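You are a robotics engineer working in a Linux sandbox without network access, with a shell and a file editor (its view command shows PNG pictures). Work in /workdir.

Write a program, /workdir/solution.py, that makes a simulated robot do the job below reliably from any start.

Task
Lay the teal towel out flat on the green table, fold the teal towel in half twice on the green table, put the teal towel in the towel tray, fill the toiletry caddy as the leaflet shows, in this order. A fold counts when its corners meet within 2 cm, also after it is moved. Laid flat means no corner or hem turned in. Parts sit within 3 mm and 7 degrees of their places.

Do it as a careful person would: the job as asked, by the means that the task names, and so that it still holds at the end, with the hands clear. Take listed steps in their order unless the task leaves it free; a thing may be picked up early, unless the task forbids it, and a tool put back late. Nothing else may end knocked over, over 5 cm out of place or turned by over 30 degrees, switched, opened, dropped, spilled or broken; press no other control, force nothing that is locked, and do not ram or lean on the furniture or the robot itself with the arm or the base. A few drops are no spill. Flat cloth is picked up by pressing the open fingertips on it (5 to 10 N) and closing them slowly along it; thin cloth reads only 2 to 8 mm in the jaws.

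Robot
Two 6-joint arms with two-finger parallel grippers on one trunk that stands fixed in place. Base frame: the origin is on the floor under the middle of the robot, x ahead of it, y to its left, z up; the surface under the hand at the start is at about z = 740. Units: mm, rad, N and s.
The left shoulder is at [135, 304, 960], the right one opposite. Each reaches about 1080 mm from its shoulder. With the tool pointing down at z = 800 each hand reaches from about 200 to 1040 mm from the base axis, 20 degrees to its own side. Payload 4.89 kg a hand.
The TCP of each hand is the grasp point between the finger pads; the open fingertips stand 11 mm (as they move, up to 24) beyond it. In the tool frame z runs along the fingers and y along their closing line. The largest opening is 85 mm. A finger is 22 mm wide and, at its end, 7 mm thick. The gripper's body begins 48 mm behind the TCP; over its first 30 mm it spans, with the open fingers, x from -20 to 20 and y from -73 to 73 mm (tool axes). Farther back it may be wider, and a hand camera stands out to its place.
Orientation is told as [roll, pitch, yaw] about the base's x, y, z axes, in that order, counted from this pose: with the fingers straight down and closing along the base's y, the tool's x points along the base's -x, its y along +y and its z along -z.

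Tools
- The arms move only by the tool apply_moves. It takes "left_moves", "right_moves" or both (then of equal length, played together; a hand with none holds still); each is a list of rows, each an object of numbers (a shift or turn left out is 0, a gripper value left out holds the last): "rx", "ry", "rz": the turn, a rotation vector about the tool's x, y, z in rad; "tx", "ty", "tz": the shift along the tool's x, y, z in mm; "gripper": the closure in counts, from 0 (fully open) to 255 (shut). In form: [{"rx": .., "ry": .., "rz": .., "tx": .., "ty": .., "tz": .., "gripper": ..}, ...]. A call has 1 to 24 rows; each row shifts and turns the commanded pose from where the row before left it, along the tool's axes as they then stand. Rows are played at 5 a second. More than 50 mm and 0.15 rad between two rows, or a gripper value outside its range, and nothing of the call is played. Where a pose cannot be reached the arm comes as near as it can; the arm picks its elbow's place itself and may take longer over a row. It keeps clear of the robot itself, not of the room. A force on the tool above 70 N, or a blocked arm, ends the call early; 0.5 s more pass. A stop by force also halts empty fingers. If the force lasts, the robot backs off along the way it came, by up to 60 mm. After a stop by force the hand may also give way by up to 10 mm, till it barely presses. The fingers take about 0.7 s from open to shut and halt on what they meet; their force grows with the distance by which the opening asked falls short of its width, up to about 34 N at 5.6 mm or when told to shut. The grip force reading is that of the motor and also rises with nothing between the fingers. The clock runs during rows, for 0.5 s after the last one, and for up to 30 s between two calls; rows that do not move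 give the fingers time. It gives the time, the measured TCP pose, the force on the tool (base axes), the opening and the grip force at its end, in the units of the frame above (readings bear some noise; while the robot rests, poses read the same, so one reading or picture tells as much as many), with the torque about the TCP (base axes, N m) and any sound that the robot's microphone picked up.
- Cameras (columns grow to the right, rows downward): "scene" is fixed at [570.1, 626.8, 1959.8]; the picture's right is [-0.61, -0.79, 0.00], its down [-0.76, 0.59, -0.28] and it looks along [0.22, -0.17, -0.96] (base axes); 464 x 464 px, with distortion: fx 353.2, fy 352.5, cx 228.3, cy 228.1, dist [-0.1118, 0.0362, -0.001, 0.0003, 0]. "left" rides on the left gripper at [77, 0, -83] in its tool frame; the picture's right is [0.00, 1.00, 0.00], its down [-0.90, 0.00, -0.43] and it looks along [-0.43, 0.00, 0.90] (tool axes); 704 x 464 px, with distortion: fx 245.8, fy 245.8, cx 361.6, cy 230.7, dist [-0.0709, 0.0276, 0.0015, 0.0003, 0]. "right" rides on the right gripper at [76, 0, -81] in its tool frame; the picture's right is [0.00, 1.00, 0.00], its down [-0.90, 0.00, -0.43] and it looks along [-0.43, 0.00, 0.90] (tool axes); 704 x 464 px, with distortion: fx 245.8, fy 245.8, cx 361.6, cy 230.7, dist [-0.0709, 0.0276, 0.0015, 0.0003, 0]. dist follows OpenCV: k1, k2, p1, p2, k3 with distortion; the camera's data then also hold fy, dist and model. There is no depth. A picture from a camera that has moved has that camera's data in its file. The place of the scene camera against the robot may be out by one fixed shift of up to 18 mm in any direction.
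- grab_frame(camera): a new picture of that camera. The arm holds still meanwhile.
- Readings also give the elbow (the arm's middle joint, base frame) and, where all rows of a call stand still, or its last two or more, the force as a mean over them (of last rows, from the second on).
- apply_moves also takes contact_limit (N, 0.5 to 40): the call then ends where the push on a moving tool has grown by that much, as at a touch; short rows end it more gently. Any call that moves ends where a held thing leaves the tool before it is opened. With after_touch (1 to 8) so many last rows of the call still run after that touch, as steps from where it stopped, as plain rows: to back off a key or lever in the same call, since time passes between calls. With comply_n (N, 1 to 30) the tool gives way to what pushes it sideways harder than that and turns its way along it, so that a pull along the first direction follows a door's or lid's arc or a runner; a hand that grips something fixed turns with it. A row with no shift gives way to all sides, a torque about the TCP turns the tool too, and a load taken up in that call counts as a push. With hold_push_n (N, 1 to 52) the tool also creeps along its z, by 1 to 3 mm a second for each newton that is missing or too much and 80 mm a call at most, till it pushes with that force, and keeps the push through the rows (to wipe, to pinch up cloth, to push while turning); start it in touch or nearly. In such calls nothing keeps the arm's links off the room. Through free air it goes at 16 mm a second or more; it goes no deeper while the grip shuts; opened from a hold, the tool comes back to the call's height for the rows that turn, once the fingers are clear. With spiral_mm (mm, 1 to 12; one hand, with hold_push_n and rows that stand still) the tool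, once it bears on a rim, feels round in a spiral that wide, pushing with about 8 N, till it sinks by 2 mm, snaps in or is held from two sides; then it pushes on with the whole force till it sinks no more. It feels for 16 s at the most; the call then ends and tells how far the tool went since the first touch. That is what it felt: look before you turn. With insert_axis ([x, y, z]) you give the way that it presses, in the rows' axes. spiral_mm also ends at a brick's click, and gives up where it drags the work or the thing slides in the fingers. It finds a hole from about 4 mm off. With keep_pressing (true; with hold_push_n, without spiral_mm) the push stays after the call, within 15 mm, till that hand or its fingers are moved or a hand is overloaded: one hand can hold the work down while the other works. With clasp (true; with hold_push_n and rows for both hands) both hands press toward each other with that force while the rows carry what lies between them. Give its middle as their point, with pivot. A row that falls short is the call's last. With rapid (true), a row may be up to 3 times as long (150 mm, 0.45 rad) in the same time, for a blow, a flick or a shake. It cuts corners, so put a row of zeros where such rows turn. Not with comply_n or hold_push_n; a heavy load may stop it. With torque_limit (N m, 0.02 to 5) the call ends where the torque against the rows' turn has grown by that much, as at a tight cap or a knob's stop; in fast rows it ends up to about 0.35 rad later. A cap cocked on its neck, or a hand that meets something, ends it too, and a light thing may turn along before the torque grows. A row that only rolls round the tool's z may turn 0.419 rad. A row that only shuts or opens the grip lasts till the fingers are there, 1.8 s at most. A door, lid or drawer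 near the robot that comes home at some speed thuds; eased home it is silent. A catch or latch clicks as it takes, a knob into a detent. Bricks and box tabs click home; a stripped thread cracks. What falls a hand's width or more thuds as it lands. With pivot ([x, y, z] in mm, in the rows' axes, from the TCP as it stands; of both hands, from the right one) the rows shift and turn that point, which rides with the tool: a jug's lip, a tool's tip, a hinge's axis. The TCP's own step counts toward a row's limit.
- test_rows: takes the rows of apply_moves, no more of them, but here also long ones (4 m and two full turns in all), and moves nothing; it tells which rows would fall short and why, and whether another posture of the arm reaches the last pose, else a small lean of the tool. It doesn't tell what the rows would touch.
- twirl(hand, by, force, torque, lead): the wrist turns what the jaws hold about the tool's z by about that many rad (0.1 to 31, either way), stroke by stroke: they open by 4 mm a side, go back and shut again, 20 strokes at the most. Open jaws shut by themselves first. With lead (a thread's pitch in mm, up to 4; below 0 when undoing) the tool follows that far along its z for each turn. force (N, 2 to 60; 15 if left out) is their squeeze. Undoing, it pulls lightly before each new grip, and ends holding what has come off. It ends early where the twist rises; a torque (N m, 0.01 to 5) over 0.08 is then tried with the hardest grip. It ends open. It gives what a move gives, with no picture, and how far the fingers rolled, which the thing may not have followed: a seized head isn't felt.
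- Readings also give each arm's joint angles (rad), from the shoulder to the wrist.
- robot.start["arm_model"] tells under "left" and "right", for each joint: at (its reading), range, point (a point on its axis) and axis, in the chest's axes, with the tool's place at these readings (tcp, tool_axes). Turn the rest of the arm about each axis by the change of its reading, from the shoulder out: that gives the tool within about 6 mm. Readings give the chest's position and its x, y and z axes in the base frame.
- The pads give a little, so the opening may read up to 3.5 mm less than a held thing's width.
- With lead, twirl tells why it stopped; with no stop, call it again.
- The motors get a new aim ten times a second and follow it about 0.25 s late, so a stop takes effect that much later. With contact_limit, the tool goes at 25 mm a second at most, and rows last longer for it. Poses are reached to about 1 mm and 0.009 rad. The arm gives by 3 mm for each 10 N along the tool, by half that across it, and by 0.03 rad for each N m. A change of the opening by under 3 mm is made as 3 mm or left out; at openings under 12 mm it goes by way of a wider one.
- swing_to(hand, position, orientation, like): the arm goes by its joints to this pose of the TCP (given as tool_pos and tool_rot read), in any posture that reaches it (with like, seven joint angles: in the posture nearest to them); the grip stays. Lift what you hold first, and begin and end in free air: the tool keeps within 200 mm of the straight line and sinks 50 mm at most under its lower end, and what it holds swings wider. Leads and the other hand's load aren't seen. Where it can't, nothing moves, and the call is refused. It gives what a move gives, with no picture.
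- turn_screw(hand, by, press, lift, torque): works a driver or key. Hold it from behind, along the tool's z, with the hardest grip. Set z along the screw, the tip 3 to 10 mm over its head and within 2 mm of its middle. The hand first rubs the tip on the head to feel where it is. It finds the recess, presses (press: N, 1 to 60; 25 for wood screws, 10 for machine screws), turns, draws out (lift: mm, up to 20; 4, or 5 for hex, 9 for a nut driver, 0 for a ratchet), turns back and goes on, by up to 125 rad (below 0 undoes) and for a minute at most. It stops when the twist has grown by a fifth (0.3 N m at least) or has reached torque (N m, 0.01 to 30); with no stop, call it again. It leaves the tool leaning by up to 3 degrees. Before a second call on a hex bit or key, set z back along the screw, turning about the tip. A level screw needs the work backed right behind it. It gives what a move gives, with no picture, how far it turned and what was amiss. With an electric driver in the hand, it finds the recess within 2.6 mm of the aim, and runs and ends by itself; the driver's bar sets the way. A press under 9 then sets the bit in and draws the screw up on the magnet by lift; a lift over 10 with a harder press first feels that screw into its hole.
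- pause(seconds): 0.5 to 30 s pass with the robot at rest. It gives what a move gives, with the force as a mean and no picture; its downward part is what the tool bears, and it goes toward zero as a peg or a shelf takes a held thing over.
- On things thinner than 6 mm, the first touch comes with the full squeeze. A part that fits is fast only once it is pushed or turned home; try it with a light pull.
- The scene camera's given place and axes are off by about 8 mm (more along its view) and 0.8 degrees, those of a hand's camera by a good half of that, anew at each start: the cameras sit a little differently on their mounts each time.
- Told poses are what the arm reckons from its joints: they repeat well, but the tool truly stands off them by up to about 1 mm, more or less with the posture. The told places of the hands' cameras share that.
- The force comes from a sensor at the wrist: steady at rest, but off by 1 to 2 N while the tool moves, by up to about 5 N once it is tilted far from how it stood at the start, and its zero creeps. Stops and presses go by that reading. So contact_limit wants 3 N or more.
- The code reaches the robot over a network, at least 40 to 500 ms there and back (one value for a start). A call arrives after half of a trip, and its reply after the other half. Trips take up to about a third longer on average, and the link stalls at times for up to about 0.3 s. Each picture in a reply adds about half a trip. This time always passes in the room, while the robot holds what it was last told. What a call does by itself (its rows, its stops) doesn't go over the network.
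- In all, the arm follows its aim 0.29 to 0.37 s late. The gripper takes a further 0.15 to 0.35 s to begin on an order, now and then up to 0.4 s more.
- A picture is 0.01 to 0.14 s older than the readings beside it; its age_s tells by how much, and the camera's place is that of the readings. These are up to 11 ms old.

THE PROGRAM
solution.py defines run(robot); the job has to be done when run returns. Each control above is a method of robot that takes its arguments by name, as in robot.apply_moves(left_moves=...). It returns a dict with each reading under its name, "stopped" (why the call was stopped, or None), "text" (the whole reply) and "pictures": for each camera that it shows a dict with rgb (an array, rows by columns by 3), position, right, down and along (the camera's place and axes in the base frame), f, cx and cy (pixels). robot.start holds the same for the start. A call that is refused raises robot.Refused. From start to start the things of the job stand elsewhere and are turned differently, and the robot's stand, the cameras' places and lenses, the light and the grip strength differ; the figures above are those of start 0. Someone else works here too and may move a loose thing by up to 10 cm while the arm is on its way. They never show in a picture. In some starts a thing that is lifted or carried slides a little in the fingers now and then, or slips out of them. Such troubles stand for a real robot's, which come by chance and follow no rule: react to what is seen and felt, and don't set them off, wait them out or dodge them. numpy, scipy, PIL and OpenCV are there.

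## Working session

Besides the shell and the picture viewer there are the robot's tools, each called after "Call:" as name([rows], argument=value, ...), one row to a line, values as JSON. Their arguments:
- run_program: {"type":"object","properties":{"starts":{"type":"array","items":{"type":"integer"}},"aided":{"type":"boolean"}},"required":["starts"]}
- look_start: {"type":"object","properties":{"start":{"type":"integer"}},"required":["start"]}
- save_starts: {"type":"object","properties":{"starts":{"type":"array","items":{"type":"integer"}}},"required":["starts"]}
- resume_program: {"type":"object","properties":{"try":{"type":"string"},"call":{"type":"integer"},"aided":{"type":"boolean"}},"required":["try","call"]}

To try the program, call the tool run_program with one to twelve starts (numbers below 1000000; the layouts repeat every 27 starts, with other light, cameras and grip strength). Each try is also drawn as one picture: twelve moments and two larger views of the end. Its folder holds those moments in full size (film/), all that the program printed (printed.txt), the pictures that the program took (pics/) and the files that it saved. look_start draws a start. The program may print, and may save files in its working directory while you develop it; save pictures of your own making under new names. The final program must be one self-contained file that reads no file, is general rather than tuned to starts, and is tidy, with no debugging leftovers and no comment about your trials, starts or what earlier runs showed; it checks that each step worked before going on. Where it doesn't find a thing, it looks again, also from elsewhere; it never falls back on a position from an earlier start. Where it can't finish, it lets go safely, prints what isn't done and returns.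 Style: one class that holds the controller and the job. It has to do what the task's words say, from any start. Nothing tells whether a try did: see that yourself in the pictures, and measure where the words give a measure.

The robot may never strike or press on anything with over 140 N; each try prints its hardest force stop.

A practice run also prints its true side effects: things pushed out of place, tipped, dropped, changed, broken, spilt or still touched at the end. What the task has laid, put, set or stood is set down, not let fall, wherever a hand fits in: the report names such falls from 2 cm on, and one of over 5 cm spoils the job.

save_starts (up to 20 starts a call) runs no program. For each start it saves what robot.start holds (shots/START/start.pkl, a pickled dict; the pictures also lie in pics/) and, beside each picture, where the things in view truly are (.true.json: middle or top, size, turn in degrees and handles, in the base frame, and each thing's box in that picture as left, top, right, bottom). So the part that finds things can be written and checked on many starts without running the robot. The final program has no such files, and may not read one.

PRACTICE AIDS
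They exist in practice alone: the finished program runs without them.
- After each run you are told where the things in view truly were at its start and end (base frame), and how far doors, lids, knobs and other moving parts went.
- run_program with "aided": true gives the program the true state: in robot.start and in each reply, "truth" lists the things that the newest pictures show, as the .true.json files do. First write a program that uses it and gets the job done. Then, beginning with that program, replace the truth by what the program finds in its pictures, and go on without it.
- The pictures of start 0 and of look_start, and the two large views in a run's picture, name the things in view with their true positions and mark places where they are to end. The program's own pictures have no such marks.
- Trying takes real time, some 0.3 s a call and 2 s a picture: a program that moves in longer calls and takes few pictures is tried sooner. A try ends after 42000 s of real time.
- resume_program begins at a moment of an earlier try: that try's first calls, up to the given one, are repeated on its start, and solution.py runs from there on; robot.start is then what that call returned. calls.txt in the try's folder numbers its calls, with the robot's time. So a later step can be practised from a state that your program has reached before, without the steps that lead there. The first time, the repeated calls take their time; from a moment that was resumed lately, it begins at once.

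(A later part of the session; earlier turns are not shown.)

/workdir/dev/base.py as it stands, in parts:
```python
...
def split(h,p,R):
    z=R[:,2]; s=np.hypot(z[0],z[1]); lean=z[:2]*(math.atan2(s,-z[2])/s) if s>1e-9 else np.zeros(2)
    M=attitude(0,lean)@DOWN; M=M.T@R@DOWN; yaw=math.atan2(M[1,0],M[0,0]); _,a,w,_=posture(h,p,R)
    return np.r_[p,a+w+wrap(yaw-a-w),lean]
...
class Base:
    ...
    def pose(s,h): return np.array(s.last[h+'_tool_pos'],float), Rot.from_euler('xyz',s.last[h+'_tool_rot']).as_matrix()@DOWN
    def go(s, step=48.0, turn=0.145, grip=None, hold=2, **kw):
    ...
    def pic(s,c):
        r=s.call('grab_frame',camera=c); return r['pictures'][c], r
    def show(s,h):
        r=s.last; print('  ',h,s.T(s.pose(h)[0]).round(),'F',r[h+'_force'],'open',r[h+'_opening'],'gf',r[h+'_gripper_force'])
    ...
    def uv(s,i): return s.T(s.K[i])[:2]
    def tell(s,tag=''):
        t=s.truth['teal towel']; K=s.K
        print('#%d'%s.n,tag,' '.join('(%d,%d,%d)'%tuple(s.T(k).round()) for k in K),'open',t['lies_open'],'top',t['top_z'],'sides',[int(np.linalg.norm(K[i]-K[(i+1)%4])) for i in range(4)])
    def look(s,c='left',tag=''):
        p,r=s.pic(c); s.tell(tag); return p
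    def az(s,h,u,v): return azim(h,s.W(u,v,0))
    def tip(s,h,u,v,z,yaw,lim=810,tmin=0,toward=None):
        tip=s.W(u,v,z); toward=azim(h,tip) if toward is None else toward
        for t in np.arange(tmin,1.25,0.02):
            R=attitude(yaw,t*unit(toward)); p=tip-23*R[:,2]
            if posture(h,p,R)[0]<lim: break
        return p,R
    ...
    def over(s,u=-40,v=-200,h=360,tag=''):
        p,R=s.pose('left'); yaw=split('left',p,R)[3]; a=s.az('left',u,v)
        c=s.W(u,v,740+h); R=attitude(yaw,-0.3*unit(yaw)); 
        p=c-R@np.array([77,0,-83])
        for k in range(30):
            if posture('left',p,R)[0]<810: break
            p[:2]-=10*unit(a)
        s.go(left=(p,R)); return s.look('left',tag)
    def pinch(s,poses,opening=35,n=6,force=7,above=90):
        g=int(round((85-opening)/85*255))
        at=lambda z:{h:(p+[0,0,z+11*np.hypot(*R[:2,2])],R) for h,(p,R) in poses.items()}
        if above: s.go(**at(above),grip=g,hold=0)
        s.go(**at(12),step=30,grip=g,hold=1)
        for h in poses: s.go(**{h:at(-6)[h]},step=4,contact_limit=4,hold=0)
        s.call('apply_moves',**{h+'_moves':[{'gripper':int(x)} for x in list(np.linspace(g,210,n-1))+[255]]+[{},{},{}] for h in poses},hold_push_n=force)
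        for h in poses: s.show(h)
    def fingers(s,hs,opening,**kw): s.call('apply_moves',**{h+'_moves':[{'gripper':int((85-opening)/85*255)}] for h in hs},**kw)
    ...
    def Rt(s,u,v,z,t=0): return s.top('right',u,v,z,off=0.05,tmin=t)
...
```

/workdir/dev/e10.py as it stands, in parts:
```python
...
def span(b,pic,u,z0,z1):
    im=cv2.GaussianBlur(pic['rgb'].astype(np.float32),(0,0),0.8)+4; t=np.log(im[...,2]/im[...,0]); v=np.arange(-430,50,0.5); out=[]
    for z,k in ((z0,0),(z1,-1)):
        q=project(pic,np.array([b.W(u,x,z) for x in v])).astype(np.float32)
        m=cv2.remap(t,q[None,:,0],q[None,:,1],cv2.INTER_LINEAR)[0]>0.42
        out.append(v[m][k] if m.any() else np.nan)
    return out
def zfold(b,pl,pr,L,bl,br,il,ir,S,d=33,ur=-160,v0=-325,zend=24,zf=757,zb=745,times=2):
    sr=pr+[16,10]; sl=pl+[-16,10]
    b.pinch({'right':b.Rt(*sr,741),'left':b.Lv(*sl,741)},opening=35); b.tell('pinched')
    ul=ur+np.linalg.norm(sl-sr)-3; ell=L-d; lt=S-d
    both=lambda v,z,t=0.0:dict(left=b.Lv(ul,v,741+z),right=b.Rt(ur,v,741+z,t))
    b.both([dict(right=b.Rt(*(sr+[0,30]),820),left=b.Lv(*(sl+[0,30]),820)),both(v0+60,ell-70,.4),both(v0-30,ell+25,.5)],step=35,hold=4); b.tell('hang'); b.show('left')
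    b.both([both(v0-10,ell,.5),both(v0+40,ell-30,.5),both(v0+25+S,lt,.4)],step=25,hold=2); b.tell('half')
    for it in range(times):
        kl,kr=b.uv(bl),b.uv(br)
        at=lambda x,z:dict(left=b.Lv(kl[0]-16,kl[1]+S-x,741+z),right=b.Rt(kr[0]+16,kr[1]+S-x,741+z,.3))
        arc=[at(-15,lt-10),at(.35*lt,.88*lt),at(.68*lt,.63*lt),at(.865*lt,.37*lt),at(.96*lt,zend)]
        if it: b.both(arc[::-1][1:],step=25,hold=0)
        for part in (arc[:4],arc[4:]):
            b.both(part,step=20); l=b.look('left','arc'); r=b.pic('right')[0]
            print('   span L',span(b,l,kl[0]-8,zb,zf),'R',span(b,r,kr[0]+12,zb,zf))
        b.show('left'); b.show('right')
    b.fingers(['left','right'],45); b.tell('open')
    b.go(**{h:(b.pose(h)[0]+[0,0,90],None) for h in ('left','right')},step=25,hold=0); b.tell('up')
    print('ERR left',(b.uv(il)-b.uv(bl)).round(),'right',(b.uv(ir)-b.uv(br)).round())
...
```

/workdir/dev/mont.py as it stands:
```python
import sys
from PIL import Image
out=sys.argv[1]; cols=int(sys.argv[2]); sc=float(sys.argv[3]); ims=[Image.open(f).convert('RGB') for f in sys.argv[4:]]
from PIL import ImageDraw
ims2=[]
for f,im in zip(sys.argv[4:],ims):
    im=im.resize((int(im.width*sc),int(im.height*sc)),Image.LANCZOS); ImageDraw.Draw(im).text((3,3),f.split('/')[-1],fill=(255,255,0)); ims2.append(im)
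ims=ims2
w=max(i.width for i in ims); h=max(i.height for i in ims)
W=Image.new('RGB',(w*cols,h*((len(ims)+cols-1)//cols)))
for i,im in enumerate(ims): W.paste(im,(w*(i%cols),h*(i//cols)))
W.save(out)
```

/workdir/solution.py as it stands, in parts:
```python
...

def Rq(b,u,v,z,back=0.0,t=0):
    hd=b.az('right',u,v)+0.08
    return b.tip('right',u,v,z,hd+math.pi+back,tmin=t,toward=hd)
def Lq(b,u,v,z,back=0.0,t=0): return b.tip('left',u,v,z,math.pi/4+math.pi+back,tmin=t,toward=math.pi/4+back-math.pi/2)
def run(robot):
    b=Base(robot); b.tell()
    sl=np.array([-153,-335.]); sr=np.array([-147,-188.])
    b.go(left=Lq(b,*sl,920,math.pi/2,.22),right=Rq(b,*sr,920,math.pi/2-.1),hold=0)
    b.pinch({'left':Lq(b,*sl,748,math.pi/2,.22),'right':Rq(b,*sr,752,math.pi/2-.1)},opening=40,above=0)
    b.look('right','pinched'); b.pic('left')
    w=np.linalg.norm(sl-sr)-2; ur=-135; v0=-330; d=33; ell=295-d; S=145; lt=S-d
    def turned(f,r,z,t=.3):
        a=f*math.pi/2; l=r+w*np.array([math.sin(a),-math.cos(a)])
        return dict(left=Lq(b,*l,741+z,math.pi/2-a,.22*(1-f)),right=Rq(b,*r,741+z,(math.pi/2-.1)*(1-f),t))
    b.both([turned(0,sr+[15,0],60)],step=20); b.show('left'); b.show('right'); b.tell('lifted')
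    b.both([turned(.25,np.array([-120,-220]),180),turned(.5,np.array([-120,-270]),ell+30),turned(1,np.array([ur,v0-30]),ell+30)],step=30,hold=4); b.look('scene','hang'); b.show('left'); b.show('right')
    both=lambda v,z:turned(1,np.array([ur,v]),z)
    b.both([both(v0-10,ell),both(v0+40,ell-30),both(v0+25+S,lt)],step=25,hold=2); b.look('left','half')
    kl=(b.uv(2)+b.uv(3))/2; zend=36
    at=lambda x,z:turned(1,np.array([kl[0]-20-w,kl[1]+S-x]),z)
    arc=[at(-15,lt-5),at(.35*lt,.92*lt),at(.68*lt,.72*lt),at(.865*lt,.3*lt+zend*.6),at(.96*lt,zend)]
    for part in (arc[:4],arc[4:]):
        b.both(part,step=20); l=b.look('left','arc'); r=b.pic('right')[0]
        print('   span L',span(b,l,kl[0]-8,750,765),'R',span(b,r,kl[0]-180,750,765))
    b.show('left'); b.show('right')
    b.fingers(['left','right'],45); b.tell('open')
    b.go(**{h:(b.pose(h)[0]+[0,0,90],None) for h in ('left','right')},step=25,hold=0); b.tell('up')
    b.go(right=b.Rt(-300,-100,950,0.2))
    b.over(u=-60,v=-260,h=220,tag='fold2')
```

Call:
resume_program(try="012_start0", call=86, aided=true)

```text
start 0: the program ran to its end; ended at 219 s after 24 calls; force stops 0; side effects: none; picture: runs/014_start0/film.png
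truly, at the start (base frame, mm): teal towel middle [816.0, 455.0, 764.0], its own corners [[929.0, 456.0, 743.0], [792.0, 402.0, 742.0], [774.0, 332.0, 749.0], [836.0, 606.0, 746.0]], 26% lying open; green table top [958.0, 315.0, 740.0], turned -135.0 degrees; towel tray inside top [1087.0, 709.0, 746.0], turned -140.0 degrees; toiletry caddy middle [656.0, 150.0, 759.0], turned -135.0 degrees; shampoo bottle middle [634.0, 284.0, 787.0], turned -135.0 degrees; conditioner bottle middle [497.0, 162.0, 787.0], turned -158.0 degrees; shower gel bottle middle [578.0, 228.0, 787.0], turned -135.0 degrees; body lotion bottle middle [460.0, 209.0, 787.0], turned -175.0 degrees; soap dish middle [585.0, 333.0, 759.0], turned -135.0 degrees; lavender soap middle [535.0, 383.0, 758.0], turned -135.0 degrees; cotton bud pot middle [533.0, 260.0, 774.0], turned -112.0 degrees; pot lid middle [456.0, 320.0, 757.0], turned -138.0 degrees; lip balm tin middle [400.0, 268.0, 760.0], turned -82.0 degrees; toiletries board middle [580.0, 226.0, 744.0], turned -135.0 degrees
truly, at the end (base frame, mm): teal towel middle [748.0, 507.0, 774.0], its own corners [[720.0, 588.0, 799.0], [729.0, 588.0, 778.0], [685.0, 609.0, 769.0], [703.0, 597.0, 762.0]], 14% lying open; green table top [958.0, 315.0, 740.0], turned -135.0 degrees; towel tray inside top [1087.0, 709.0, 746.0], turned -140.0 degrees; toiletry caddy middle [656.0, 150.0, 759.0], turned -135.0 degrees; shampoo bottle middle [634.0, 284.0, 787.0], turned -135.0 degrees; conditioner bottle middle [497.0, 162.0, 787.0], turned -158.0 degrees; shower gel bottle middle [578.0, 228.0, 787.0], turned -135.0 degrees; body lotion bottle middle [460.0, 209.0, 787.0], turned -175.0 degrees; soap dish middle [585.0, 333.0, 759.0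], turned -135.0 degrees; lavender soap middle [535.0, 383.0, 758.0], turned -135.0 degrees; cotton bud pot middle [533.0, 260.0, 774.0], turned -112.0 degrees; pot lid middle [456.0, 320.0, 757.0], turned -138.0 degrees; lip balm tin middle [400.0, 268.0, 760.0], turned -82.0 degrees; toiletries board middle [580.0, 226.0, 744.0], turned -135.0 degrees; caddy leaflet middle [1043.0, 43.0, 873.0], turned -149.0 degrees
#1  (-163,-350,752) (-167,-359,749) (128,-357,744) (129,-351,751) open 0.52 top 760.0 sides [10, 294, 9, 292]
   left [-156. -335.  768.] F [1.1, 0.2, 7.7] open 8.1 gf 23.9
   right [-152. -187.  770.] F [-1.4, -0.9, 6.7] open 0.0 gf 26.9
#7 pinched (-157,-346,768) (-158,-349,756) (117,-363,744) (118,-357,751) open 0.49 top 768.0 sides [12, 276, 9, 275]
  #9 stopped= True stopped in row 3 (right hand): the held thing left the tool; the commanded pose is now the measured one
   off left [-1.7 -0.8 -7.9] posture [420.57, 0.25, -1.05, 1040.73] time: 195.8 | left_tool_pos: [623.9, 452.9, 815.5] | left_tool_rot: [0.211, -0.002, -0.784] | left_force: [-0.7, -0.2, -0.4] | left_ft_torque: [0.05, -0.13, -0.03] | left_opening: 7.6 | left_gripper_force: 23.3 | l
   off right [-0.3 -0.2 -7.2] posture [808.79, 0.7, -1.46, 995.08] time: 195.8 | left_tool_pos: [623.9, 452.9, 815.5] | left_tool_rot: [0.211, -0.002, -0.784] | left_force: [-0.7, -0.2, -0.4] | left_ft_torque: [0.05, -0.13, -0.03] | left_opening: 7.6 | left_gripper_force: 23.3 | l
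   left [-139. -334.  816.] F [-0.7, -0.2, -0.4] open 7.6 gf 23.3
   right [-142. -187.  814.] F [0.2, 0.9, 0.9] open 0.0 gf 26.6
#9 lifted (-139,-346,816) (-140,-348,804) (117,-363,743) (118,-357,750) open 0.48 top 816.0 sides [12, 264, 9, 265]
#11 hang (22,-360,1057) (30,-375,1035) (35,-440,772) (47,-419,778) open 0.12 top 1057.0 sides [27, 270, 24, 286]
   left [  10. -360. 1056.] F [-0.6, -0.1, -1.1] open 6.9 gf 21.2
   right [-150. -356. 1050.] F [-0.4, 0.8, 1.1] open 0.0 gf 27.4
#13 half (20,-160,877) (27,-174,855) (32,-397,779) (35,-380,773) open 0.19 top 877.0 sides [27, 235, 18, 243]
#15 arc (25,-340,820) (33,-355,798) (17,-414,771) (22,-395,767) open 0.13 top 822.0 sides [27, 67, 20, 76]
   span L [np.float64(-356.5), np.float64(-249.5)] R [nan, nan]
#18 arc (25,-350,801) (32,-366,779) (15,-418,770) (19,-398,762) open 0.12 top 824.0 sides [27, 55, 21, 62]
   span L [np.float64(-358.0), np.float64(-256.0)] R [nan, nan]
   left [  14. -350.  800.] F [0.0, -0.3, 1.8] open 6.9 gf 21.2
   right [-144. -347.  796.] F [0.3, 0.7, 0.8] open 0.0 gf 27.6
#20 open (25,-347,798) (30,-353,771) (12,-400,769) (15,-378,760) open 0.13 top 823.0 sides [28, 50, 23, 50]
#21 up (25,-361,799) (31,-355,778) (15,-401,769) (19,-380,762) open 0.14 top 822.0 sides [22, 49, 22, 41]
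#24 fold2 (25,-361,799) (31,-355,778) (15,-401,769) (19,-380,762) open 0.14 top 822.0 sides [22, 49, 22, 41]
```

```bash
cd /workdir; R=$(ls -d runs/* | tail -1); cat $R/printed.txt; python3 dev/mont.py pics/a.png 3 0.75 $(ls $R/pics/*.png | tail -9)
```

```text
#1  (-163,-350,752) (-167,-359,749) (128,-357,744) (129,-351,751) open 0.52 top 760.0 sides [10, 294, 9, 292]
   left [-156. -335.  768.] F [1.1, 0.2, 7.7] open 8.1 gf 23.9
   right [-152. -187.  770.] F [-1.4, -0.9, 6.7] open 0.0 gf 26.9
#7 pinched (-157,-346,768) (-158,-349,756) (117,-363,744) (118,-357,751) open 0.49 top 768.0 sides [12, 276, 9, 275]
  #9 stopped= True stopped in row 3 (right hand): the held thing left the tool; the commanded pose is now the measured one
   off left [-1.7 -0.8 -7.9] posture [420.57, 0.25, -1.05, 1040.73] time: 195.8 | left_tool_pos: [623.9, 452.9, 815.5] | left_tool_rot: [0.211, -0.002, -0.784] | left_force: [-0.7, -0.2, -0.4] | left_ft_torque: [0.05, -0.13, -0.03] | left_opening: 7.6 | left_gripper_force: 23.3 | l
   off right [-0.3 -0.2 -7.2] posture [808.79, 0.7, -1.46, 995.08] time: 195.8 | left_tool_pos: [623.9, 452.9, 815.5] | left_tool_rot: [0.211, -0.002, -0.784] | left_force: [-0.7, -0.2, -0.4] | left_ft_torque: [0.05, -0.13, -0.03] | left_opening: 7.6 | left_gripper_force: 23.3 | l
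   left [-139. -334.  816.] F [-0.7, -0.2, -0.4] open 7.6 gf 23.3
   right [-142. -187.  814.] F [0.2, 0.9, 0.9] open 0.0 gf 26.6
#9 lifted (-139,-346,816) (-140,-348,804) (117,-363,743) (118,-357,750) open 0.48 top 816.0 sides [12, 264, 9, 265]
#11 hang (22,-360,1057) (30,-375,1035) (35,-440,772) (47,-419,778) open 0.12 top 1057.0 sides [27, 270, 24, 286]
   left [  10. -360. 1056.] F [-0.6, -0.1, -1.1] open 6.9 gf 21.2
   right [-150. -356. 1050.] F [-0.4, 0.8, 1.1] open 0.0 gf 27.4
#13 half (20,-160,877) (27,-174,855) (32,-397,779) (35,-380,773) open 0.19 top 877.0 sides [27, 235, 18, 243]
#15 arc (25,-340,820) (33,-355,798) (17,-414,771) (22,-395,767) open 0.13 top 822.0 sides [27, 67, 20, 76]
   span L [np.float64(-356.5), np.float64(-249.5)] R [nan, nan]
#18 arc (25,-350,801) (32,-366,779) (15,-418,770) (19,-398,762) open 0.12 top 824.0 sides [27, 55, 21, 62]
   span L [np.float64(-358.0), np.float64(-256.0)] R [nan, nan]
   left [  14. -350.  800.] F [0.0, -0.3, 1.8] open 6.9 gf 21.2
   right [-144. -347.  796.] F [0.3, 0.7, 0.8] open 0.0 gf 27.6
#20 open (25,-347,798) (30,-353,771) (12,-400,769) (15,-378,760) open 0.13 top 823.0 sides [28, 50, 23, 50]
#21 up (25,-361,799) (31,-355,778) (15,-401,769) (19,-380,762) open 0.14 top 822.0 sides [22, 49, 22, 41]
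#24 fold2 (25,-361,799) (31,-355,778) (15,-401,769) (19,-380,762) open 0.14 top 822.0 sides [22, 49, 22, 41]
```

View /workdir/pics/a.png

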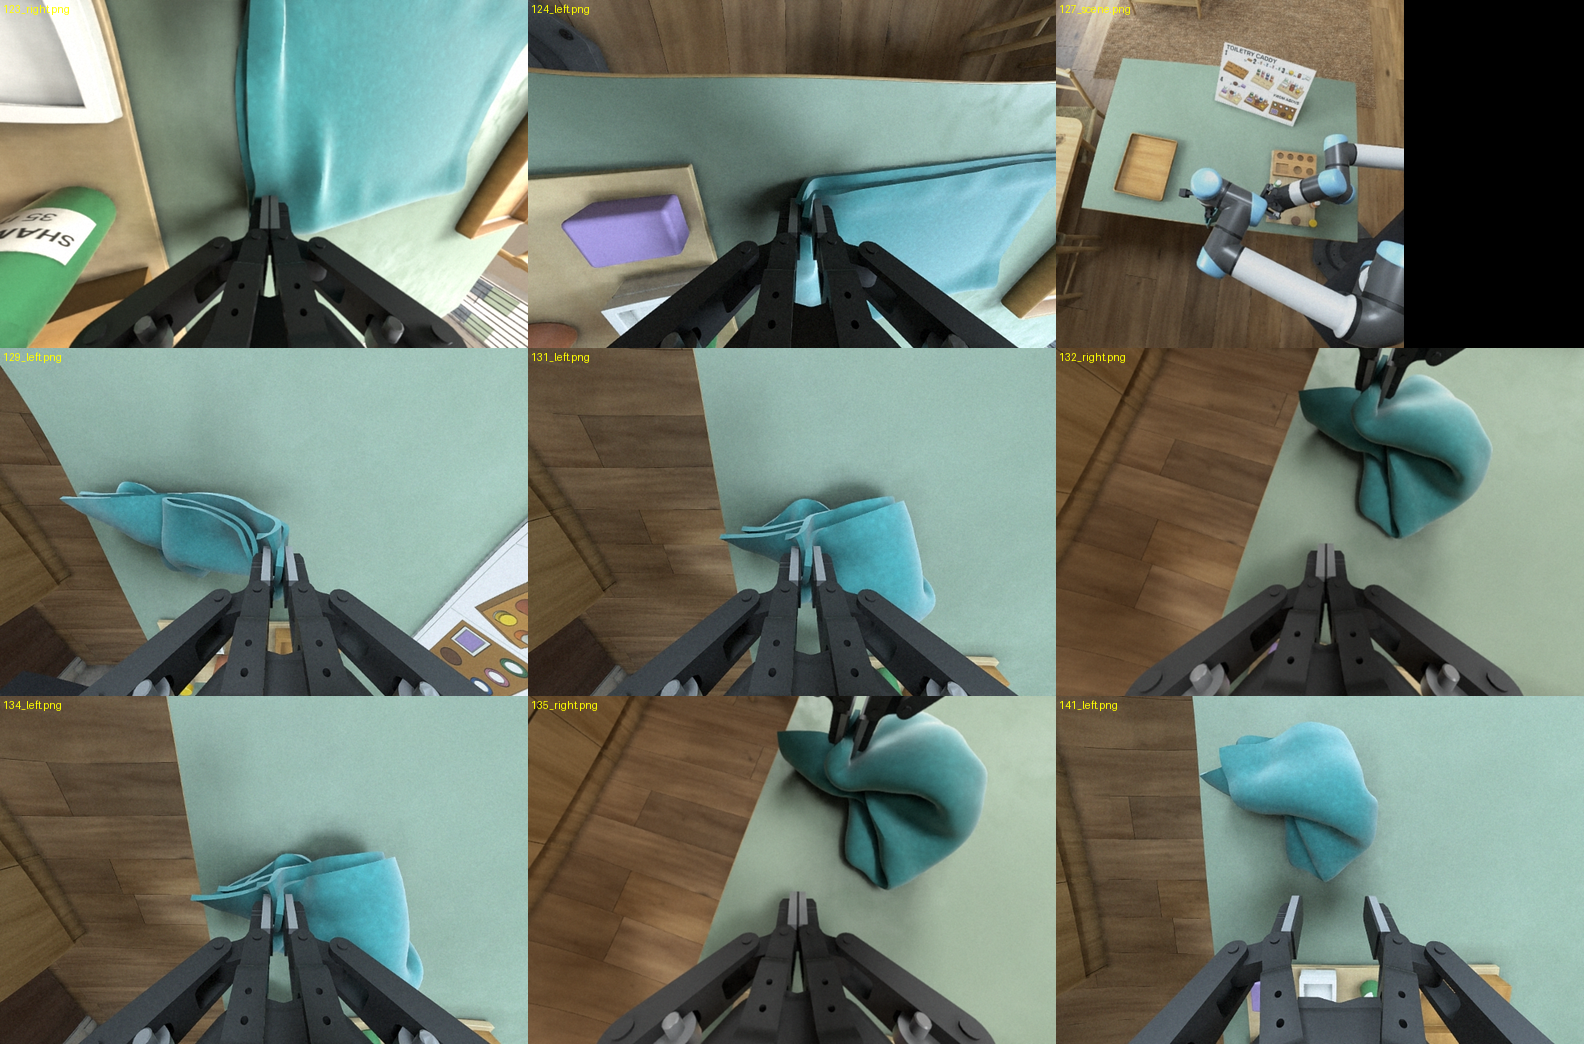

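```bash
cd /workdir; python3 - <<'EOF'
s=open('dev/e10.py').read()
head=s[:s.index('def zfold')]
open('dev/e13.py','w').write(head+'''
def Rq(b,u,v,z,back=0.0,t=0):
    hd=b.az('right',u,v)+0.08
    return b.tip('right',u,v,z,hd+math.pi+back,tmin=t,toward=hd,lim=813)
def Lq(b,u,v,z,back=0.0,t=0): return b.tip('left',u,v,z,math.pi/4+math.pi+back,tmin=t,toward=math.pi/4+back-math.pi/2)
def lay(b,ur,w,v0,ell,S,lt,zend,bottom,zs):
    pair=lambda l,r,z:dict(left=Lq(b,*l,741+z),right=Rq(b,*r,741+z,0,.2))
    both=lambda v,z:pair((ur+w,v),(ur,v),z)
    b.both([both(v0-10,ell),both(v0+40,ell-30),both(v0+25+S,lt)],step=25,hold=2); b.tell('half')
    tl,tr=bottom()
    at=lambda x,z:pair(tl+[0,S-x],tr+[0,S-x],z)
    k=(zend-24)
    b.both([at(-15,lt-10+k/2),at(.35*lt,.88*lt+k/2),at(.68*lt,.63*lt+k*.7),at(.865*lt,.3*lt+zend*.55),at(.96*lt,zend)],step=20)
    l=b.look('left','arc'); r=b.pic('right')[0]
    print('   span L',span(b,l,tl[0]+8,*zs),'R',span(b,r,tr[0]-4,*zs))
    b.show('left'); b.show('right')
    b.fingers(['left','right'],45); b.tell('open')
    b.go(**{h:(b.pose(h)[0]+[0,0,90],None) for h in ('left','right')},step=25,hold=0); b.tell('up')
def fold1(b):
    sr=b.uv(0)+[16,10]; sl=b.uv(3)+[-16,10]
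    b.pinch({'right':Rq(b,*sr,741),'left':Lq(b,*sl,741)},opening=35); b.tell('pinched')
    ur=-183; w=np.linalg.norm(sl-sr)-1; d=33; ell=410-d; S=199; v0=-265
    both=lambda v,z:dict(left=Lq(b,ur+w,v,741+z),right=Rq(b,ur,v,741+z,0,.3))
    b.both([dict(right=Rq(b,*(sr+[0,30]),820),left=Lq(b,*(sl+[0,30]),820)),both(v0+20,ell-70),both(v0-30,ell+25)],step=35,hold=4); b.tell('hang')
    lay(b,ur,w,v0,ell,S,S-d+3,24,lambda:(b.uv(2)+[-16,0],b.uv(1)+[14,0]),(745,752))
    print('ERR left',(b.uv(3)-b.uv(2)).round(),'right',(b.uv(0)-b.uv(1)).round())
def fold2(b):
    k=(b.uv(0)+b.uv(1))/2; sl=k+[12,17]; sr=k+[12,172]
    b.go(left=Lq(b,*sl,920,math.pi/2,.22),right=Rq(b,*sr,920,math.pi/2-.1,.22),hold=0)
    b.pinch({'left':Lq(b,*sl,748,math.pi/2,.22),'right':Rq(b,*sr,750,math.pi/2-.1,.22)},opening=40,above=0)
    b.look('right','pinched'); b.pic('left'); print(split('right',*b.pose('right')))
    if min(b.last['left_opening'],b.last['right_opening'])<5: return False
    w=np.linalg.norm(sl-sr)-2; ur=-150; v0=-310; d=33; ell=295-d; S=145
    def turned(f,r,z,t=.3):
        a=f*math.pi/2; l=r+w*np.array([math.sin(a),-math.cos(a)])
        return dict(left=Lq(b,*l,741+z,math.pi/2-a,.22*(1-f)),right=Rq(b,*r,741+z,(math.pi/2-.1)*(1-f),t))
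    b.both([turned(0,sr+[30,0],70)],step=20); b.show('left'); b.show('right'); b.tell('lifted')
    b.both([turned(.1,np.array([-110,-150]),200),turned(.4,np.array([-110,-230]),ell+35),turned(1,np.array([ur,v0-30]),ell+35)],step=30,hold=4); b.look('scene','hang'); b.show('left'); b.show('right')
    def bottom():
        k=(b.uv(2)+b.uv(3))/2; return k+[-17,0],k+[-17-w,0]
    lay(b,ur,w,v0,ell,S,S-d,36,bottom,(750,758))
    return True
def run(robot):
    b=Base(robot); b.tell()
    fold1(b)
    b.go(right=b.Rt(-300,-100,950,0.2))
    b.over(u=-40,v=-160,h=280,tag='fold1')
    if not fold2(b): return
    b.go(right=b.Rt(-300,-100,950,0.2))
    b.over(u=-60,v=-260,h=220,tag='fold2')
''')
EOF
cat dev/base.py dev/e13.py > solution.py
```

```text
(no output)
```

Call:
resume_program(try="007_start0", call=60, aided=true)

```text
start 0: the program ran to its end; ended at 200 s after 36 calls; force stops 0; side effects: none; picture: runs/015_start0/film.png
truly, at the start (base frame, mm): teal towel middle [816.0, 455.0, 764.0], its own corners [[929.0, 456.0, 743.0], [792.0, 402.0, 742.0], [774.0, 332.0, 749.0], [836.0, 606.0, 746.0]], 26% lying open; green table top [958.0, 315.0, 740.0], turned -135.0 degrees; towel tray inside top [1087.0, 709.0, 746.0], turned -140.0 degrees; toiletry caddy middle [656.0, 150.0, 759.0], turned -135.0 degrees; shampoo bottle middle [634.0, 284.0, 787.0], turned -135.0 degrees; conditioner bottle middle [497.0, 162.0, 787.0], turned -158.0 degrees; shower gel bottle middle [578.0, 228.0, 787.0], turned -135.0 degrees; body lotion bottle middle [460.0, 209.0, 787.0], turned -175.0 degrees; soap dish middle [585.0, 333.0, 759.0], turned -135.0 degrees; lavender soap middle [535.0, 383.0, 758.0], turned -135.0 degrees; cotton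 bud pot middle [533.0, 260.0, 774.0], turned -112.0 degrees; pot lid middle [456.0, 320.0, 757.0], turned -138.0 degrees; lip balm tin middle [400.0, 268.0, 760.0], turned -82.0 degrees; toiletries board middle [580.0, 226.0, 744.0], turned -135.0 degrees
truly, at the end (base frame, mm): teal towel middle [713.0, 444.0, 752.0], its own corners [[726.0, 557.0, 762.0], [728.0, 569.0, 754.0], [721.0, 574.0, 743.0], [743.0, 553.0, 743.0]], 27% lying open; green table top [958.0, 315.0, 740.0], turned -135.0 degrees; towel tray inside top [1087.0, 709.0, 746.0], turned -140.0 degrees; toiletry caddy middle [656.0, 150.0, 759.0], turned -135.0 degrees; shampoo bottle middle [634.0, 284.0, 787.0], turned -135.0 degrees; conditioner bottle middle [497.0, 162.0, 787.0], turned -158.0 degrees; shower gel bottle middle [578.0, 228.0, 787.0], turned -135.0 degrees; body lotion bottle middle [460.0, 209.0, 787.0], turned -175.0 degrees; soap dish middle [585.0, 333.0, 759.0], turned -135.0 degrees; lavender soap middle [535.0, 383.0, 758.0], turned -135.0 degrees; cotton bud pot middle [533.0, 260.0, 774.0], turned -112.0 degrees; pot lid middle [456.0, 320.0, 757.0], turned -138.0 degrees; lip balm tin middle [400.0, 268.0, 760.0], turned -82.0 degrees; toiletries board middle [580.0, 226.0, 744.0], turned -135.0 degrees; caddy leaflet middle [1043.0, 43.0, 873.0], turned -149.0 degrees
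(-190,-298,747) (103,-294,744) (103,-287,751) open 0.51 top 759.0 sides [9, 293, 9, 293]
   off right [ -0.5  -0.9 -11.8] posture [819.39, 0.78, -2.92, 1082.43] time: 153.8 | left_tool_pos: [838.2, 559.0, 878.4] | left_tool_rot: [0.0, 0.005, -2.358] | left_force: [-0.3, 0.4, -0.4] | left_ft_torque: [-0.06, -0.06, -0.01] | left_opening: 44.9 | left_gripper_force: 0.0 | left
#14 up (-190,-289,751) (-190,-298,747) (103,-294,744) (103,-287,751) open 0.51 top 759.0 sides [9, 293, 9, 293]
ERR left [0. 7.] right [0. 8.]
#17 fold1 (-190,-289,751) (-190,-298,747) (103,-294,744) (103,-287,751) open 0.51 top 759.0 sides [9, 293, 9, 293]
   left [-182. -277.  768.] F [1.2, 0.2, 6.3] open 8.1 gf 9.9
   right [-181. -121.  768.] F [0.0, 1.1, 6.9] open 8.7 gf 33.4
#23 pinched (-182,-288,770) (-179,-296,743) (93,-293,745) (92,-287,751) open 0.48 top 771.0 sides [28, 271, 8, 274]
[ 7.43900000e+02  2.72700000e+02  7.68400000e+02 -7.95937874e-01
  1.50184116e-01  1.71048970e-01]
   off right [ 0.1 -1.5 -4.2] posture [812.28, 0.64, -1.45, 1024.64] time: 179.3 | left_tool_pos: [654.5, 400.5, 829.8] | left_tool_rot: [0.218, 0.007, -0.785] | left_force: [-0.6, 0.0, -0.7] | left_mean force: [-0.84, -0.39, -0.48] | left_ft_torque: [-0.01, -0.11, -0.03] | left_o
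   left [-154. -275.  830.] F [-0.6, 0.0, -0.7] open 7.6 gf 9.2
   right [-157. -120.  828.] F [0.0, 0.4, 0.4] open 7.6 gf 29.9
#25 lifted (-155,-286,832) (-151,-294,805) (93,-293,745) (92,-287,751) open 0.43 top 832.0 sides [28, 251, 8, 259]
#27 hang (14,-341,1063) (23,-343,1035) (16,-334,763) (8,-328,768) open 0.05 top 1063.0 sides [29, 272, 11, 295]
   left [   4. -340. 1061.] F [-0.9, -0.8, -0.3] open 7.6 gf 8.4
   right [-163. -337. 1055.] F [0.2, 1.0, 0.2] open 7.1 gf 27.9
#28 half (13,-141,878) (23,-143,850) (16,-351,743) (16,-321,743) open 0.35 top 878.0 sides [29, 233, 29, 225]
#30 arc (8,-300,804) (18,-302,776) (16,-350,743) (16,-320,743) open 0.27 top 804.0 sides [29, 58, 29, 64]
   span L [np.float64(-342.0), np.float64(-186.0)] R [np.float64(-332.0), np.float64(-201.0)]
   left [  -2. -299.  801.] F [-0.5, -0.2, 0.1] open 7.6 gf 8.1
   right [-163. -297.  799.] F [0.1, 0.6, 0.8] open 6.9 gf 26.9
#32 open (-2,-316,792) (17,-342,754) (16,-351,743) (16,-320,743) open 0.27 top 792.0 sides [49, 13, 30, 52]
#33 up (7,-335,762) (17,-342,754) (16,-351,743) (16,-320,743) open 0.27 top 773.0 sides [14, 13, 30, 25]
#36 fold2 (7,-335,762) (17,-342,754) (16,-351,743) (16,-320,743) open 0.27 top 773.0 sides [14, 13, 30, 25]
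```

```bash
cd /workdir; R=$(ls -d runs/* | tail -1); cat $R/printed.txt; python3 dev/mont.py pics/a.png 3 0.75 $(ls $R/pics/*.png | tail -9)
```

```text
#1  (-169,-360,744) (-153,50,743) (136,44,746) (127,-366,743) open 0.99 top 748.0 sides [410, 289, 409, 295]
   right [-159. -347.  769.] F [0.4, 0.8, 8.5] open 4.8 gf 9.5
   left [ 111. -354.  768.] F [0.9, -1.3, 6.1] open 6.0 gf 4.6
#7 pinched (-161,-347,742) (-158,39,743) (137,35,746) (127,-356,743) open 0.98 top 756.0 sides [386, 294, 391, 287]
   off right [ 1.7  1.8 -3.8] posture [811.81, 0.79, -2.93, 1297.12] time: 141.2 | left_tool_pos: [805.5, 581.9, 1163.0] | left_tool_rot: [0.0, -0.002, -2.36] | left_force: [-0.1, 0.2, -0.7] | left_mean force: [-0.76, -0.2, -0.44] | left_ft_torque: [-0.06, 0.02, 0.01] | left_openi
#8 hang (-191,-293,1131) (-189,-308,746) (105,-307,748) (98,-298,1139) open 0.07 top 1151.0 sides [385, 293, 391, 288]
#9 half (-196,-40,906) (-190,-297,750) (103,-293,747) (95,-42,908) open 0.64 top 921.0 sides [300, 292, 298, 291]
#11 arc (-188,-257,761) (-190,-296,750) (103,-293,747) (105,-259,764) open 0.51 top 777.0 sides [40, 292, 38, 292]
   span L [np.float64(-287.0), np.float64(-92.5)] R [np.float64(-295.0), np.float64(-111.0)]
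   left [  88. -257.  788.] F [-0.5, -0.8, 0.0] open 5.5 gf 4.9
   right [-181. -259.  786.] F [0.7, 0.9, 0.4] open 4.8 gf 8.7
#13 open (-190,-289,751) (-190,-298,747) (103,-294,744) (103,-287,751) open 0.51 top 759.0 sides [9, 293, 9, 293]
   off right [ -0.5  -0.9 -11.8] posture [819.39, 0.78, -2.92, 1082.43] time: 153.8 | left_tool_pos: [838.2, 559.0, 878.4] | left_tool_rot: [0.0, 0.005, -2.358] | left_force: [-0.3, 0.4, -0.4] | left_ft_torque: [-0.06, -0.06, -0.01] | left_opening: 44.9 | left_gripper_force: 0.0 | left
#14 up (-190,-289,751) (-190,-298,747) (103,-294,744) (103,-287,751) open 0.51 top 759.0 sides [9, 293, 9, 293]
ERR left [0. 7.] right [0. 8.]
#17 fold1 (-190,-289,751) (-190,-298,747) (103,-294,744) (103,-287,751) open 0.51 top 759.0 sides [9, 293, 9, 293]
   left [-182. -277.  768.] F [1.2, 0.2, 6.3] open 8.1 gf 9.9
   right [-181. -121.  768.] F [0.0, 1.1, 6.9] open 8.7 gf 33.4
#23 pinched (-182,-288,770) (-179,-296,743) (93,-293,745) (92,-287,751) open 0.48 top 771.0 sides [28, 271, 8, 274]
[ 7.43900000e+02  2.72700000e+02  7.68400000e+02 -7.95937874e-01
  1.50184116e-01  1.71048970e-01]
   off right [ 0.1 -1.5 -4.2] posture [812.28, 0.64, -1.45, 1024.64] time: 179.3 | left_tool_pos: [654.5, 400.5, 829.8] | left_tool_rot: [0.218, 0.007, -0.785] | left_force: [-0.6, 0.0, -0.7] | left_mean force: [-0.84, -0.39, -0.48] | left_ft_torque: [-0.01, -0.11, -0.03] | left_o
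   left [-154. -275.  830.] F [-0.6, 0.0, -0.7] open 7.6 gf 9.2
   right [-157. -120.  828.] F [0.0, 0.4, 0.4] open 7.6 gf 29.9
#25 lifted (-155,-286,832) (-151,-294,805) (93,-293,745) (92,-287,751) open 0.43 top 832.0 sides [28, 251, 8, 259]
#27 hang (14,-341,1063) (23,-343,1035) (16,-334,763) (8,-328,768) open 0.05 top 1063.0 sides [29, 272, 11, 295]
   left [   4. -340. 1061.] F [-0.9, -0.8, -0.3] open 7.6 gf 8.4
   right [-163. -337. 1055.] F [0.2, 1.0, 0.2] open 7.1 gf 27.9
#28 half (13,-141,878) (23,-143,850) (16,-351,743) (16,-321,743) open 0.35 top 878.0 sides [29, 233, 29, 225]
#30 arc (8,-300,804) (18,-302,776) (16,-350,743) (16,-320,743) open 0.27 top 804.0 sides [29, 58, 29, 64]
   span L [np.float64(-342.0), np.float64(-186.0)] R [np.float64(-332.0), np.float64(-201.0)]
   left [  -2. -299.  801.] F [-0.5, -0.2, 0.1] open 7.6 gf 8.1
   right [-163. -297.  799.] F [0.1, 0.6, 0.8] open 6.9 gf 26.9
#32 open (-2,-316,792) (17,-342,754) (16,-351,743) (16,-320,743) open 0.27 top 792.0 sides [49, 13, 30, 52]
#33 up (7,-335,762) (17,-342,754) (16,-351,743) (16,-320,743) open 0.27 top 773.0 sides [14, 13, 30, 25]
#36 fold2 (7,-335,762) (17,-342,754) (16,-351,743) (16,-320,743) open 0.27 top 773.0 sides [14, 13, 30, 25]
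```

View /workdir/pics/a.png

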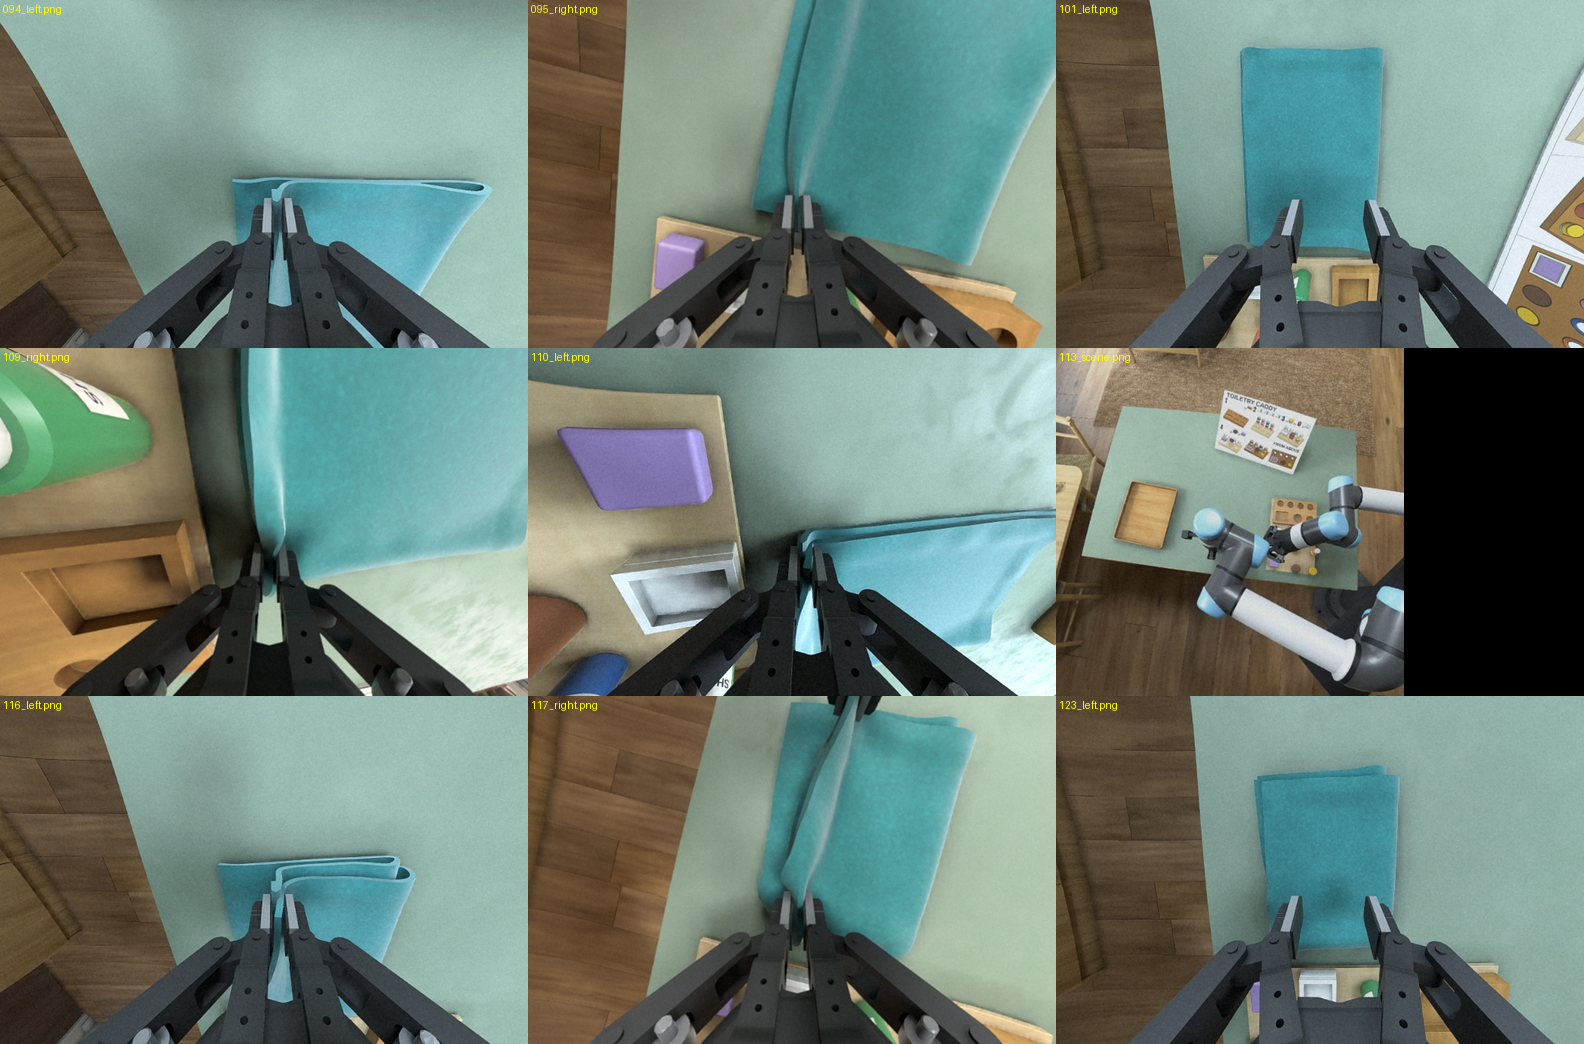

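```bash
cd /workdir; python3 - <<'EOF'
s=open('dev/e13.py').read()
s=s.replace("def lay(b,ur,w,v0,ell,S,lt,zend,bottom,zs):","def lay(b,ur,w,v0,ell,S,lt,zend,bottom,zs,drag=0):")
s=s.replace("b.both([both(v0-10,ell),both(v0+40,ell-30),both(v0+25+S,lt)],step=25,hold=2); b.tell('half')","b.both([both(v0-10-drag,ell+5),both(v0+40,ell-30)],step=25,hold=2); b.tell('touch')\n    b.both([both(v0+25+S,lt)],step=25,hold=2); b.look('left','half'); b.pic('right')")
s=s.replace("b.both([at(-15,lt-10+k/2),at(.35*lt,.88*lt+k/2),at(.68*lt,.63*lt+k*.7),at(.865*lt,.3*lt+zend*.55),at(.96*lt,zend)],step=20)","b.both([at(-15,lt-10+k/2),at(.35*lt,.88*lt+k/2),at(.68*lt,.63*lt+k*.7)],step=20); b.look('left','mid'); b.pic('right')\n    b.both([at(.865*lt,.3*lt+zend*.55),at(.96*lt,zend)],step=20)")
s=s.replace("S=199; v0=-265","S=196; v0=-265").replace("lay(b,ur,w,v0,ell,S,S-d+3,24,lambda:(b.uv(2)+[-16,0],b.uv(1)+[14,0]),(745,752))","lay(b,ur,w,v0,ell,S,S-d+6,24,lambda:(b.uv(2)+[-16+6,0],b.uv(1)+[14+6,0]),(745,752))")
s=s.replace("v0=-310; d=33; ell=295-d; S=145","v0=-310; d=33; ell=270; S=145").replace("turned(1,np.array([ur,v0-30]),ell+35)]","turned(1,np.array([ur,v0-110]),ell+25)]").replace("bottom,(750,758))","bottom,(750,758),80)")
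s+='''
    k=np.mean([b.uv(i) for i in range(4)],0); c=k+[-95,55]; dv=-455-k[1]
    b.go(left=Lq(b,*c,820),grip=150,hold=0); b.go(left=Lq(b,*c,772),step=25,hold=1)
    b.go(left=Lq(b,*c,740),step=4,contact_limit=3.5,hold=0); b.show('left')
    b.go(left=(b.pose('left')[0]+np.r_[dv*b.V,0],None),step=12,hold_push_n=3); b.show('left'); b.tell('slid')
    b.go(left=(b.pose('left')[0]+[0,0,70],None),step=25,hold=0)
    b.over(u=-60,v=-400,h=220,tag='overhang')
'''
open('dev/e14.py','w').write(s)
EOF
cat dev/base.py dev/e14.py > solution.py
```

```text
(no output)
```

Call:
resume_program(try="007_start0", call=60, aided=true)

```text
start 0: the program ran to its end; ended at 215 s after 55 calls; force stops 0; side effects: none; picture: runs/016_start0/film.png
truly, at the start (base frame, mm): teal towel middle [816.0, 455.0, 764.0], its own corners [[929.0, 456.0, 743.0], [792.0, 402.0, 742.0], [774.0, 332.0, 749.0], [836.0, 606.0, 746.0]], 26% lying open; green table top [958.0, 315.0, 740.0], turned -135.0 degrees; towel tray inside top [1087.0, 709.0, 746.0], turned -140.0 degrees; toiletry caddy middle [656.0, 150.0, 759.0], turned -135.0 degrees; shampoo bottle middle [634.0, 284.0, 787.0], turned -135.0 degrees; conditioner bottle middle [497.0, 162.0, 787.0], turned -158.0 degrees; shower gel bottle middle [578.0, 228.0, 787.0], turned -135.0 degrees; body lotion bottle middle [460.0, 209.0, 787.0], turned -175.0 degrees; soap dish middle [585.0, 333.0, 759.0], turned -135.0 degrees; lavender soap middle [535.0, 383.0, 758.0], turned -135.0 degrees; cotton bud pot middle [533.0, 260.0, 774.0], turned -112.0 degrees; pot lid middle [456.0, 320.0, 757.0], turned -138.0 degrees; lip balm tin middle [400.0, 268.0, 760.0], turned -82.0 degrees; toiletries board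 middle [580.0, 226.0, 744.0], turned -135.0 degrees
truly, at the end (base frame, mm): teal towel middle [633.0, 530.0, 750.0], its own corners [[653.0, 650.0, 756.0], [649.0, 651.0, 737.0], [646.0, 652.0, 723.0], [665.0, 639.0, 738.0]], 26% lying open; green table top [958.0, 315.0, 740.0], turned -135.0 degrees; towel tray inside top [1087.0, 709.0, 746.0], turned -140.0 degrees; toiletry caddy middle [656.0, 150.0, 759.0], turned -135.0 degrees; shampoo bottle middle [634.0, 284.0, 787.0], turned -135.0 degrees; conditioner bottle middle [497.0, 162.0, 787.0], turned -158.0 degrees; shower gel bottle middle [578.0, 228.0, 787.0], turned -135.0 degrees; body lotion bottle middle [460.0, 209.0, 787.0], turned -175.0 degrees; soap dish middle [585.0, 333.0, 759.0], turned -135.0 degrees; lavender soap middle [535.0, 383.0, 758.0], turned -135.0 degrees; cotton bud pot middle [533.0, 260.0, 774.0], turned -112.0 degrees; pot lid middle [456.0, 320.0, 757.0], turned -138.0 degrees; lip balm tin middle [400.0, 268.0, 760.0], turned -82.0 degrees; toiletries board middle [580.0, 226.0, 744.0], turned -135.0 degrees; caddy leaflet middle [1043.0, 43.0, 873.0], turned -149.0 degrees
,749) open 0.52 top 762.0 sides [9, 293, 11, 293]
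   left [-179. -274.  768.] F [0.7, 0.0, 6.7] open 7.6 gf 17.8
   right [-179. -119.  771.] F [-0.1, 1.1, 7.8] open 8.1 gf 21.1
#29 pinched (-177,-293,768) (-175,-291,743) (91,-300,743) (97,-293,749) open 0.48 top 771.0 sides [25, 266, 10, 274]
[ 7.47400000e+02  2.73100000e+02  7.71400000e+02 -7.98831801e-01
  1.59316384e-01  1.87514432e-01]
   off right [-0.5 -1.2 -5.4] posture [810.55, 0.63, -1.45, 1020.9] time: 178.9 | left_tool_pos: [658.8, 401.0, 829.8] | left_tool_rot: [0.213, 0.007, -0.785] | left_force: [-0.7, -0.2, -0.6] | left_mean force: [-0.63, -0.12, -0.46] | left_ft_torque: [-0.02, -0.1, -0.03] | left_o
   left [-151. -272.  830.] F [-0.7, -0.2, -0.6] open 7.1 gf 16.0
   right [-155. -118.  827.] F [-0.5, 0.4, 0.4] open 7.6 gf 20.2
#31 lifted (-150,-291,829) (-148,-291,806) (91,-300,743) (97,-293,749) open 0.43 top 833.0 sides [23, 246, 10, 259]
#33 hang (19,-419,1059) (21,-422,1035) (22,-428,764) (14,-421,765) open 0.07 top 1062.0 sides [24, 271, 10, 294]
   left [   3. -420. 1059.] F [-1.3, -1.1, -0.3] open 6.9 gf 15.6
   right [-164. -415. 1052.] F [0.4, 1.5, 0.4] open 6.9 gf 18.3
#34 touch (19,-269,1004) (21,-272,979) (19,-346,743) (22,-316,743) open 0.14 top 1007.0 sides [25, 247, 29, 265]
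#36 half (19,-141,876) (20,-143,851) (18,-345,745) (22,-316,743) open 0.35 top 879.0 sides [25, 228, 29, 220]
#39 mid (20,-262,844) (21,-264,820) (18,-345,745) (22,-316,743) open 0.26 top 847.0 sides [24, 110, 29, 114]
#42 arc (20,-293,801) (21,-296,776) (18,-345,745) (22,-316,743) open 0.26 top 804.0 sides [25, 58, 29, 62]
   span L [np.float64(-336.0), np.float64(-182.5)] R [np.float64(-327.0), np.float64(-194.5)]
   left [   3. -293.  800.] F [-0.4, -0.3, -0.2] open 6.9 gf 15.0
   right [-159. -291.  798.] F [-0.2, 0.6, 0.8] open 6.9 gf 17.7
#44 open (16,-310,792) (19,-337,753) (18,-345,744) (22,-316,743) open 0.26 top 792.0 sides [47, 11, 29, 49]
#45 up (22,-329,762) (20,-338,752) (18,-345,744) (22,-316,743) open 0.26 top 770.0 sides [13, 10, 29, 22]
#48 fold2 (22,-329,762) (20,-338,752) (18,-345,744) (22,-316,743) open 0.26 top 770.0 sides [13, 10, 29, 22]
   left [ -74. -277.  779.] F [-1.2, 0.1, 2.0] open 34.7 gf 0.0
   left [ -74. -401.  778.] F [0.8, -0.7, 2.7] open 34.7 gf 0.1
#52 slid (21,-453,756) (19,-456,737) (17,-460,724) (22,-436,738) open 0.26 top 769.0 sides [19, 13, 27, 24]
#55 overhang (21,-453,756) (19,-456,737) (18,-459,723) (22,-436,738) open 0.26 top 769.0 sides [19, 14, 27, 24]
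```

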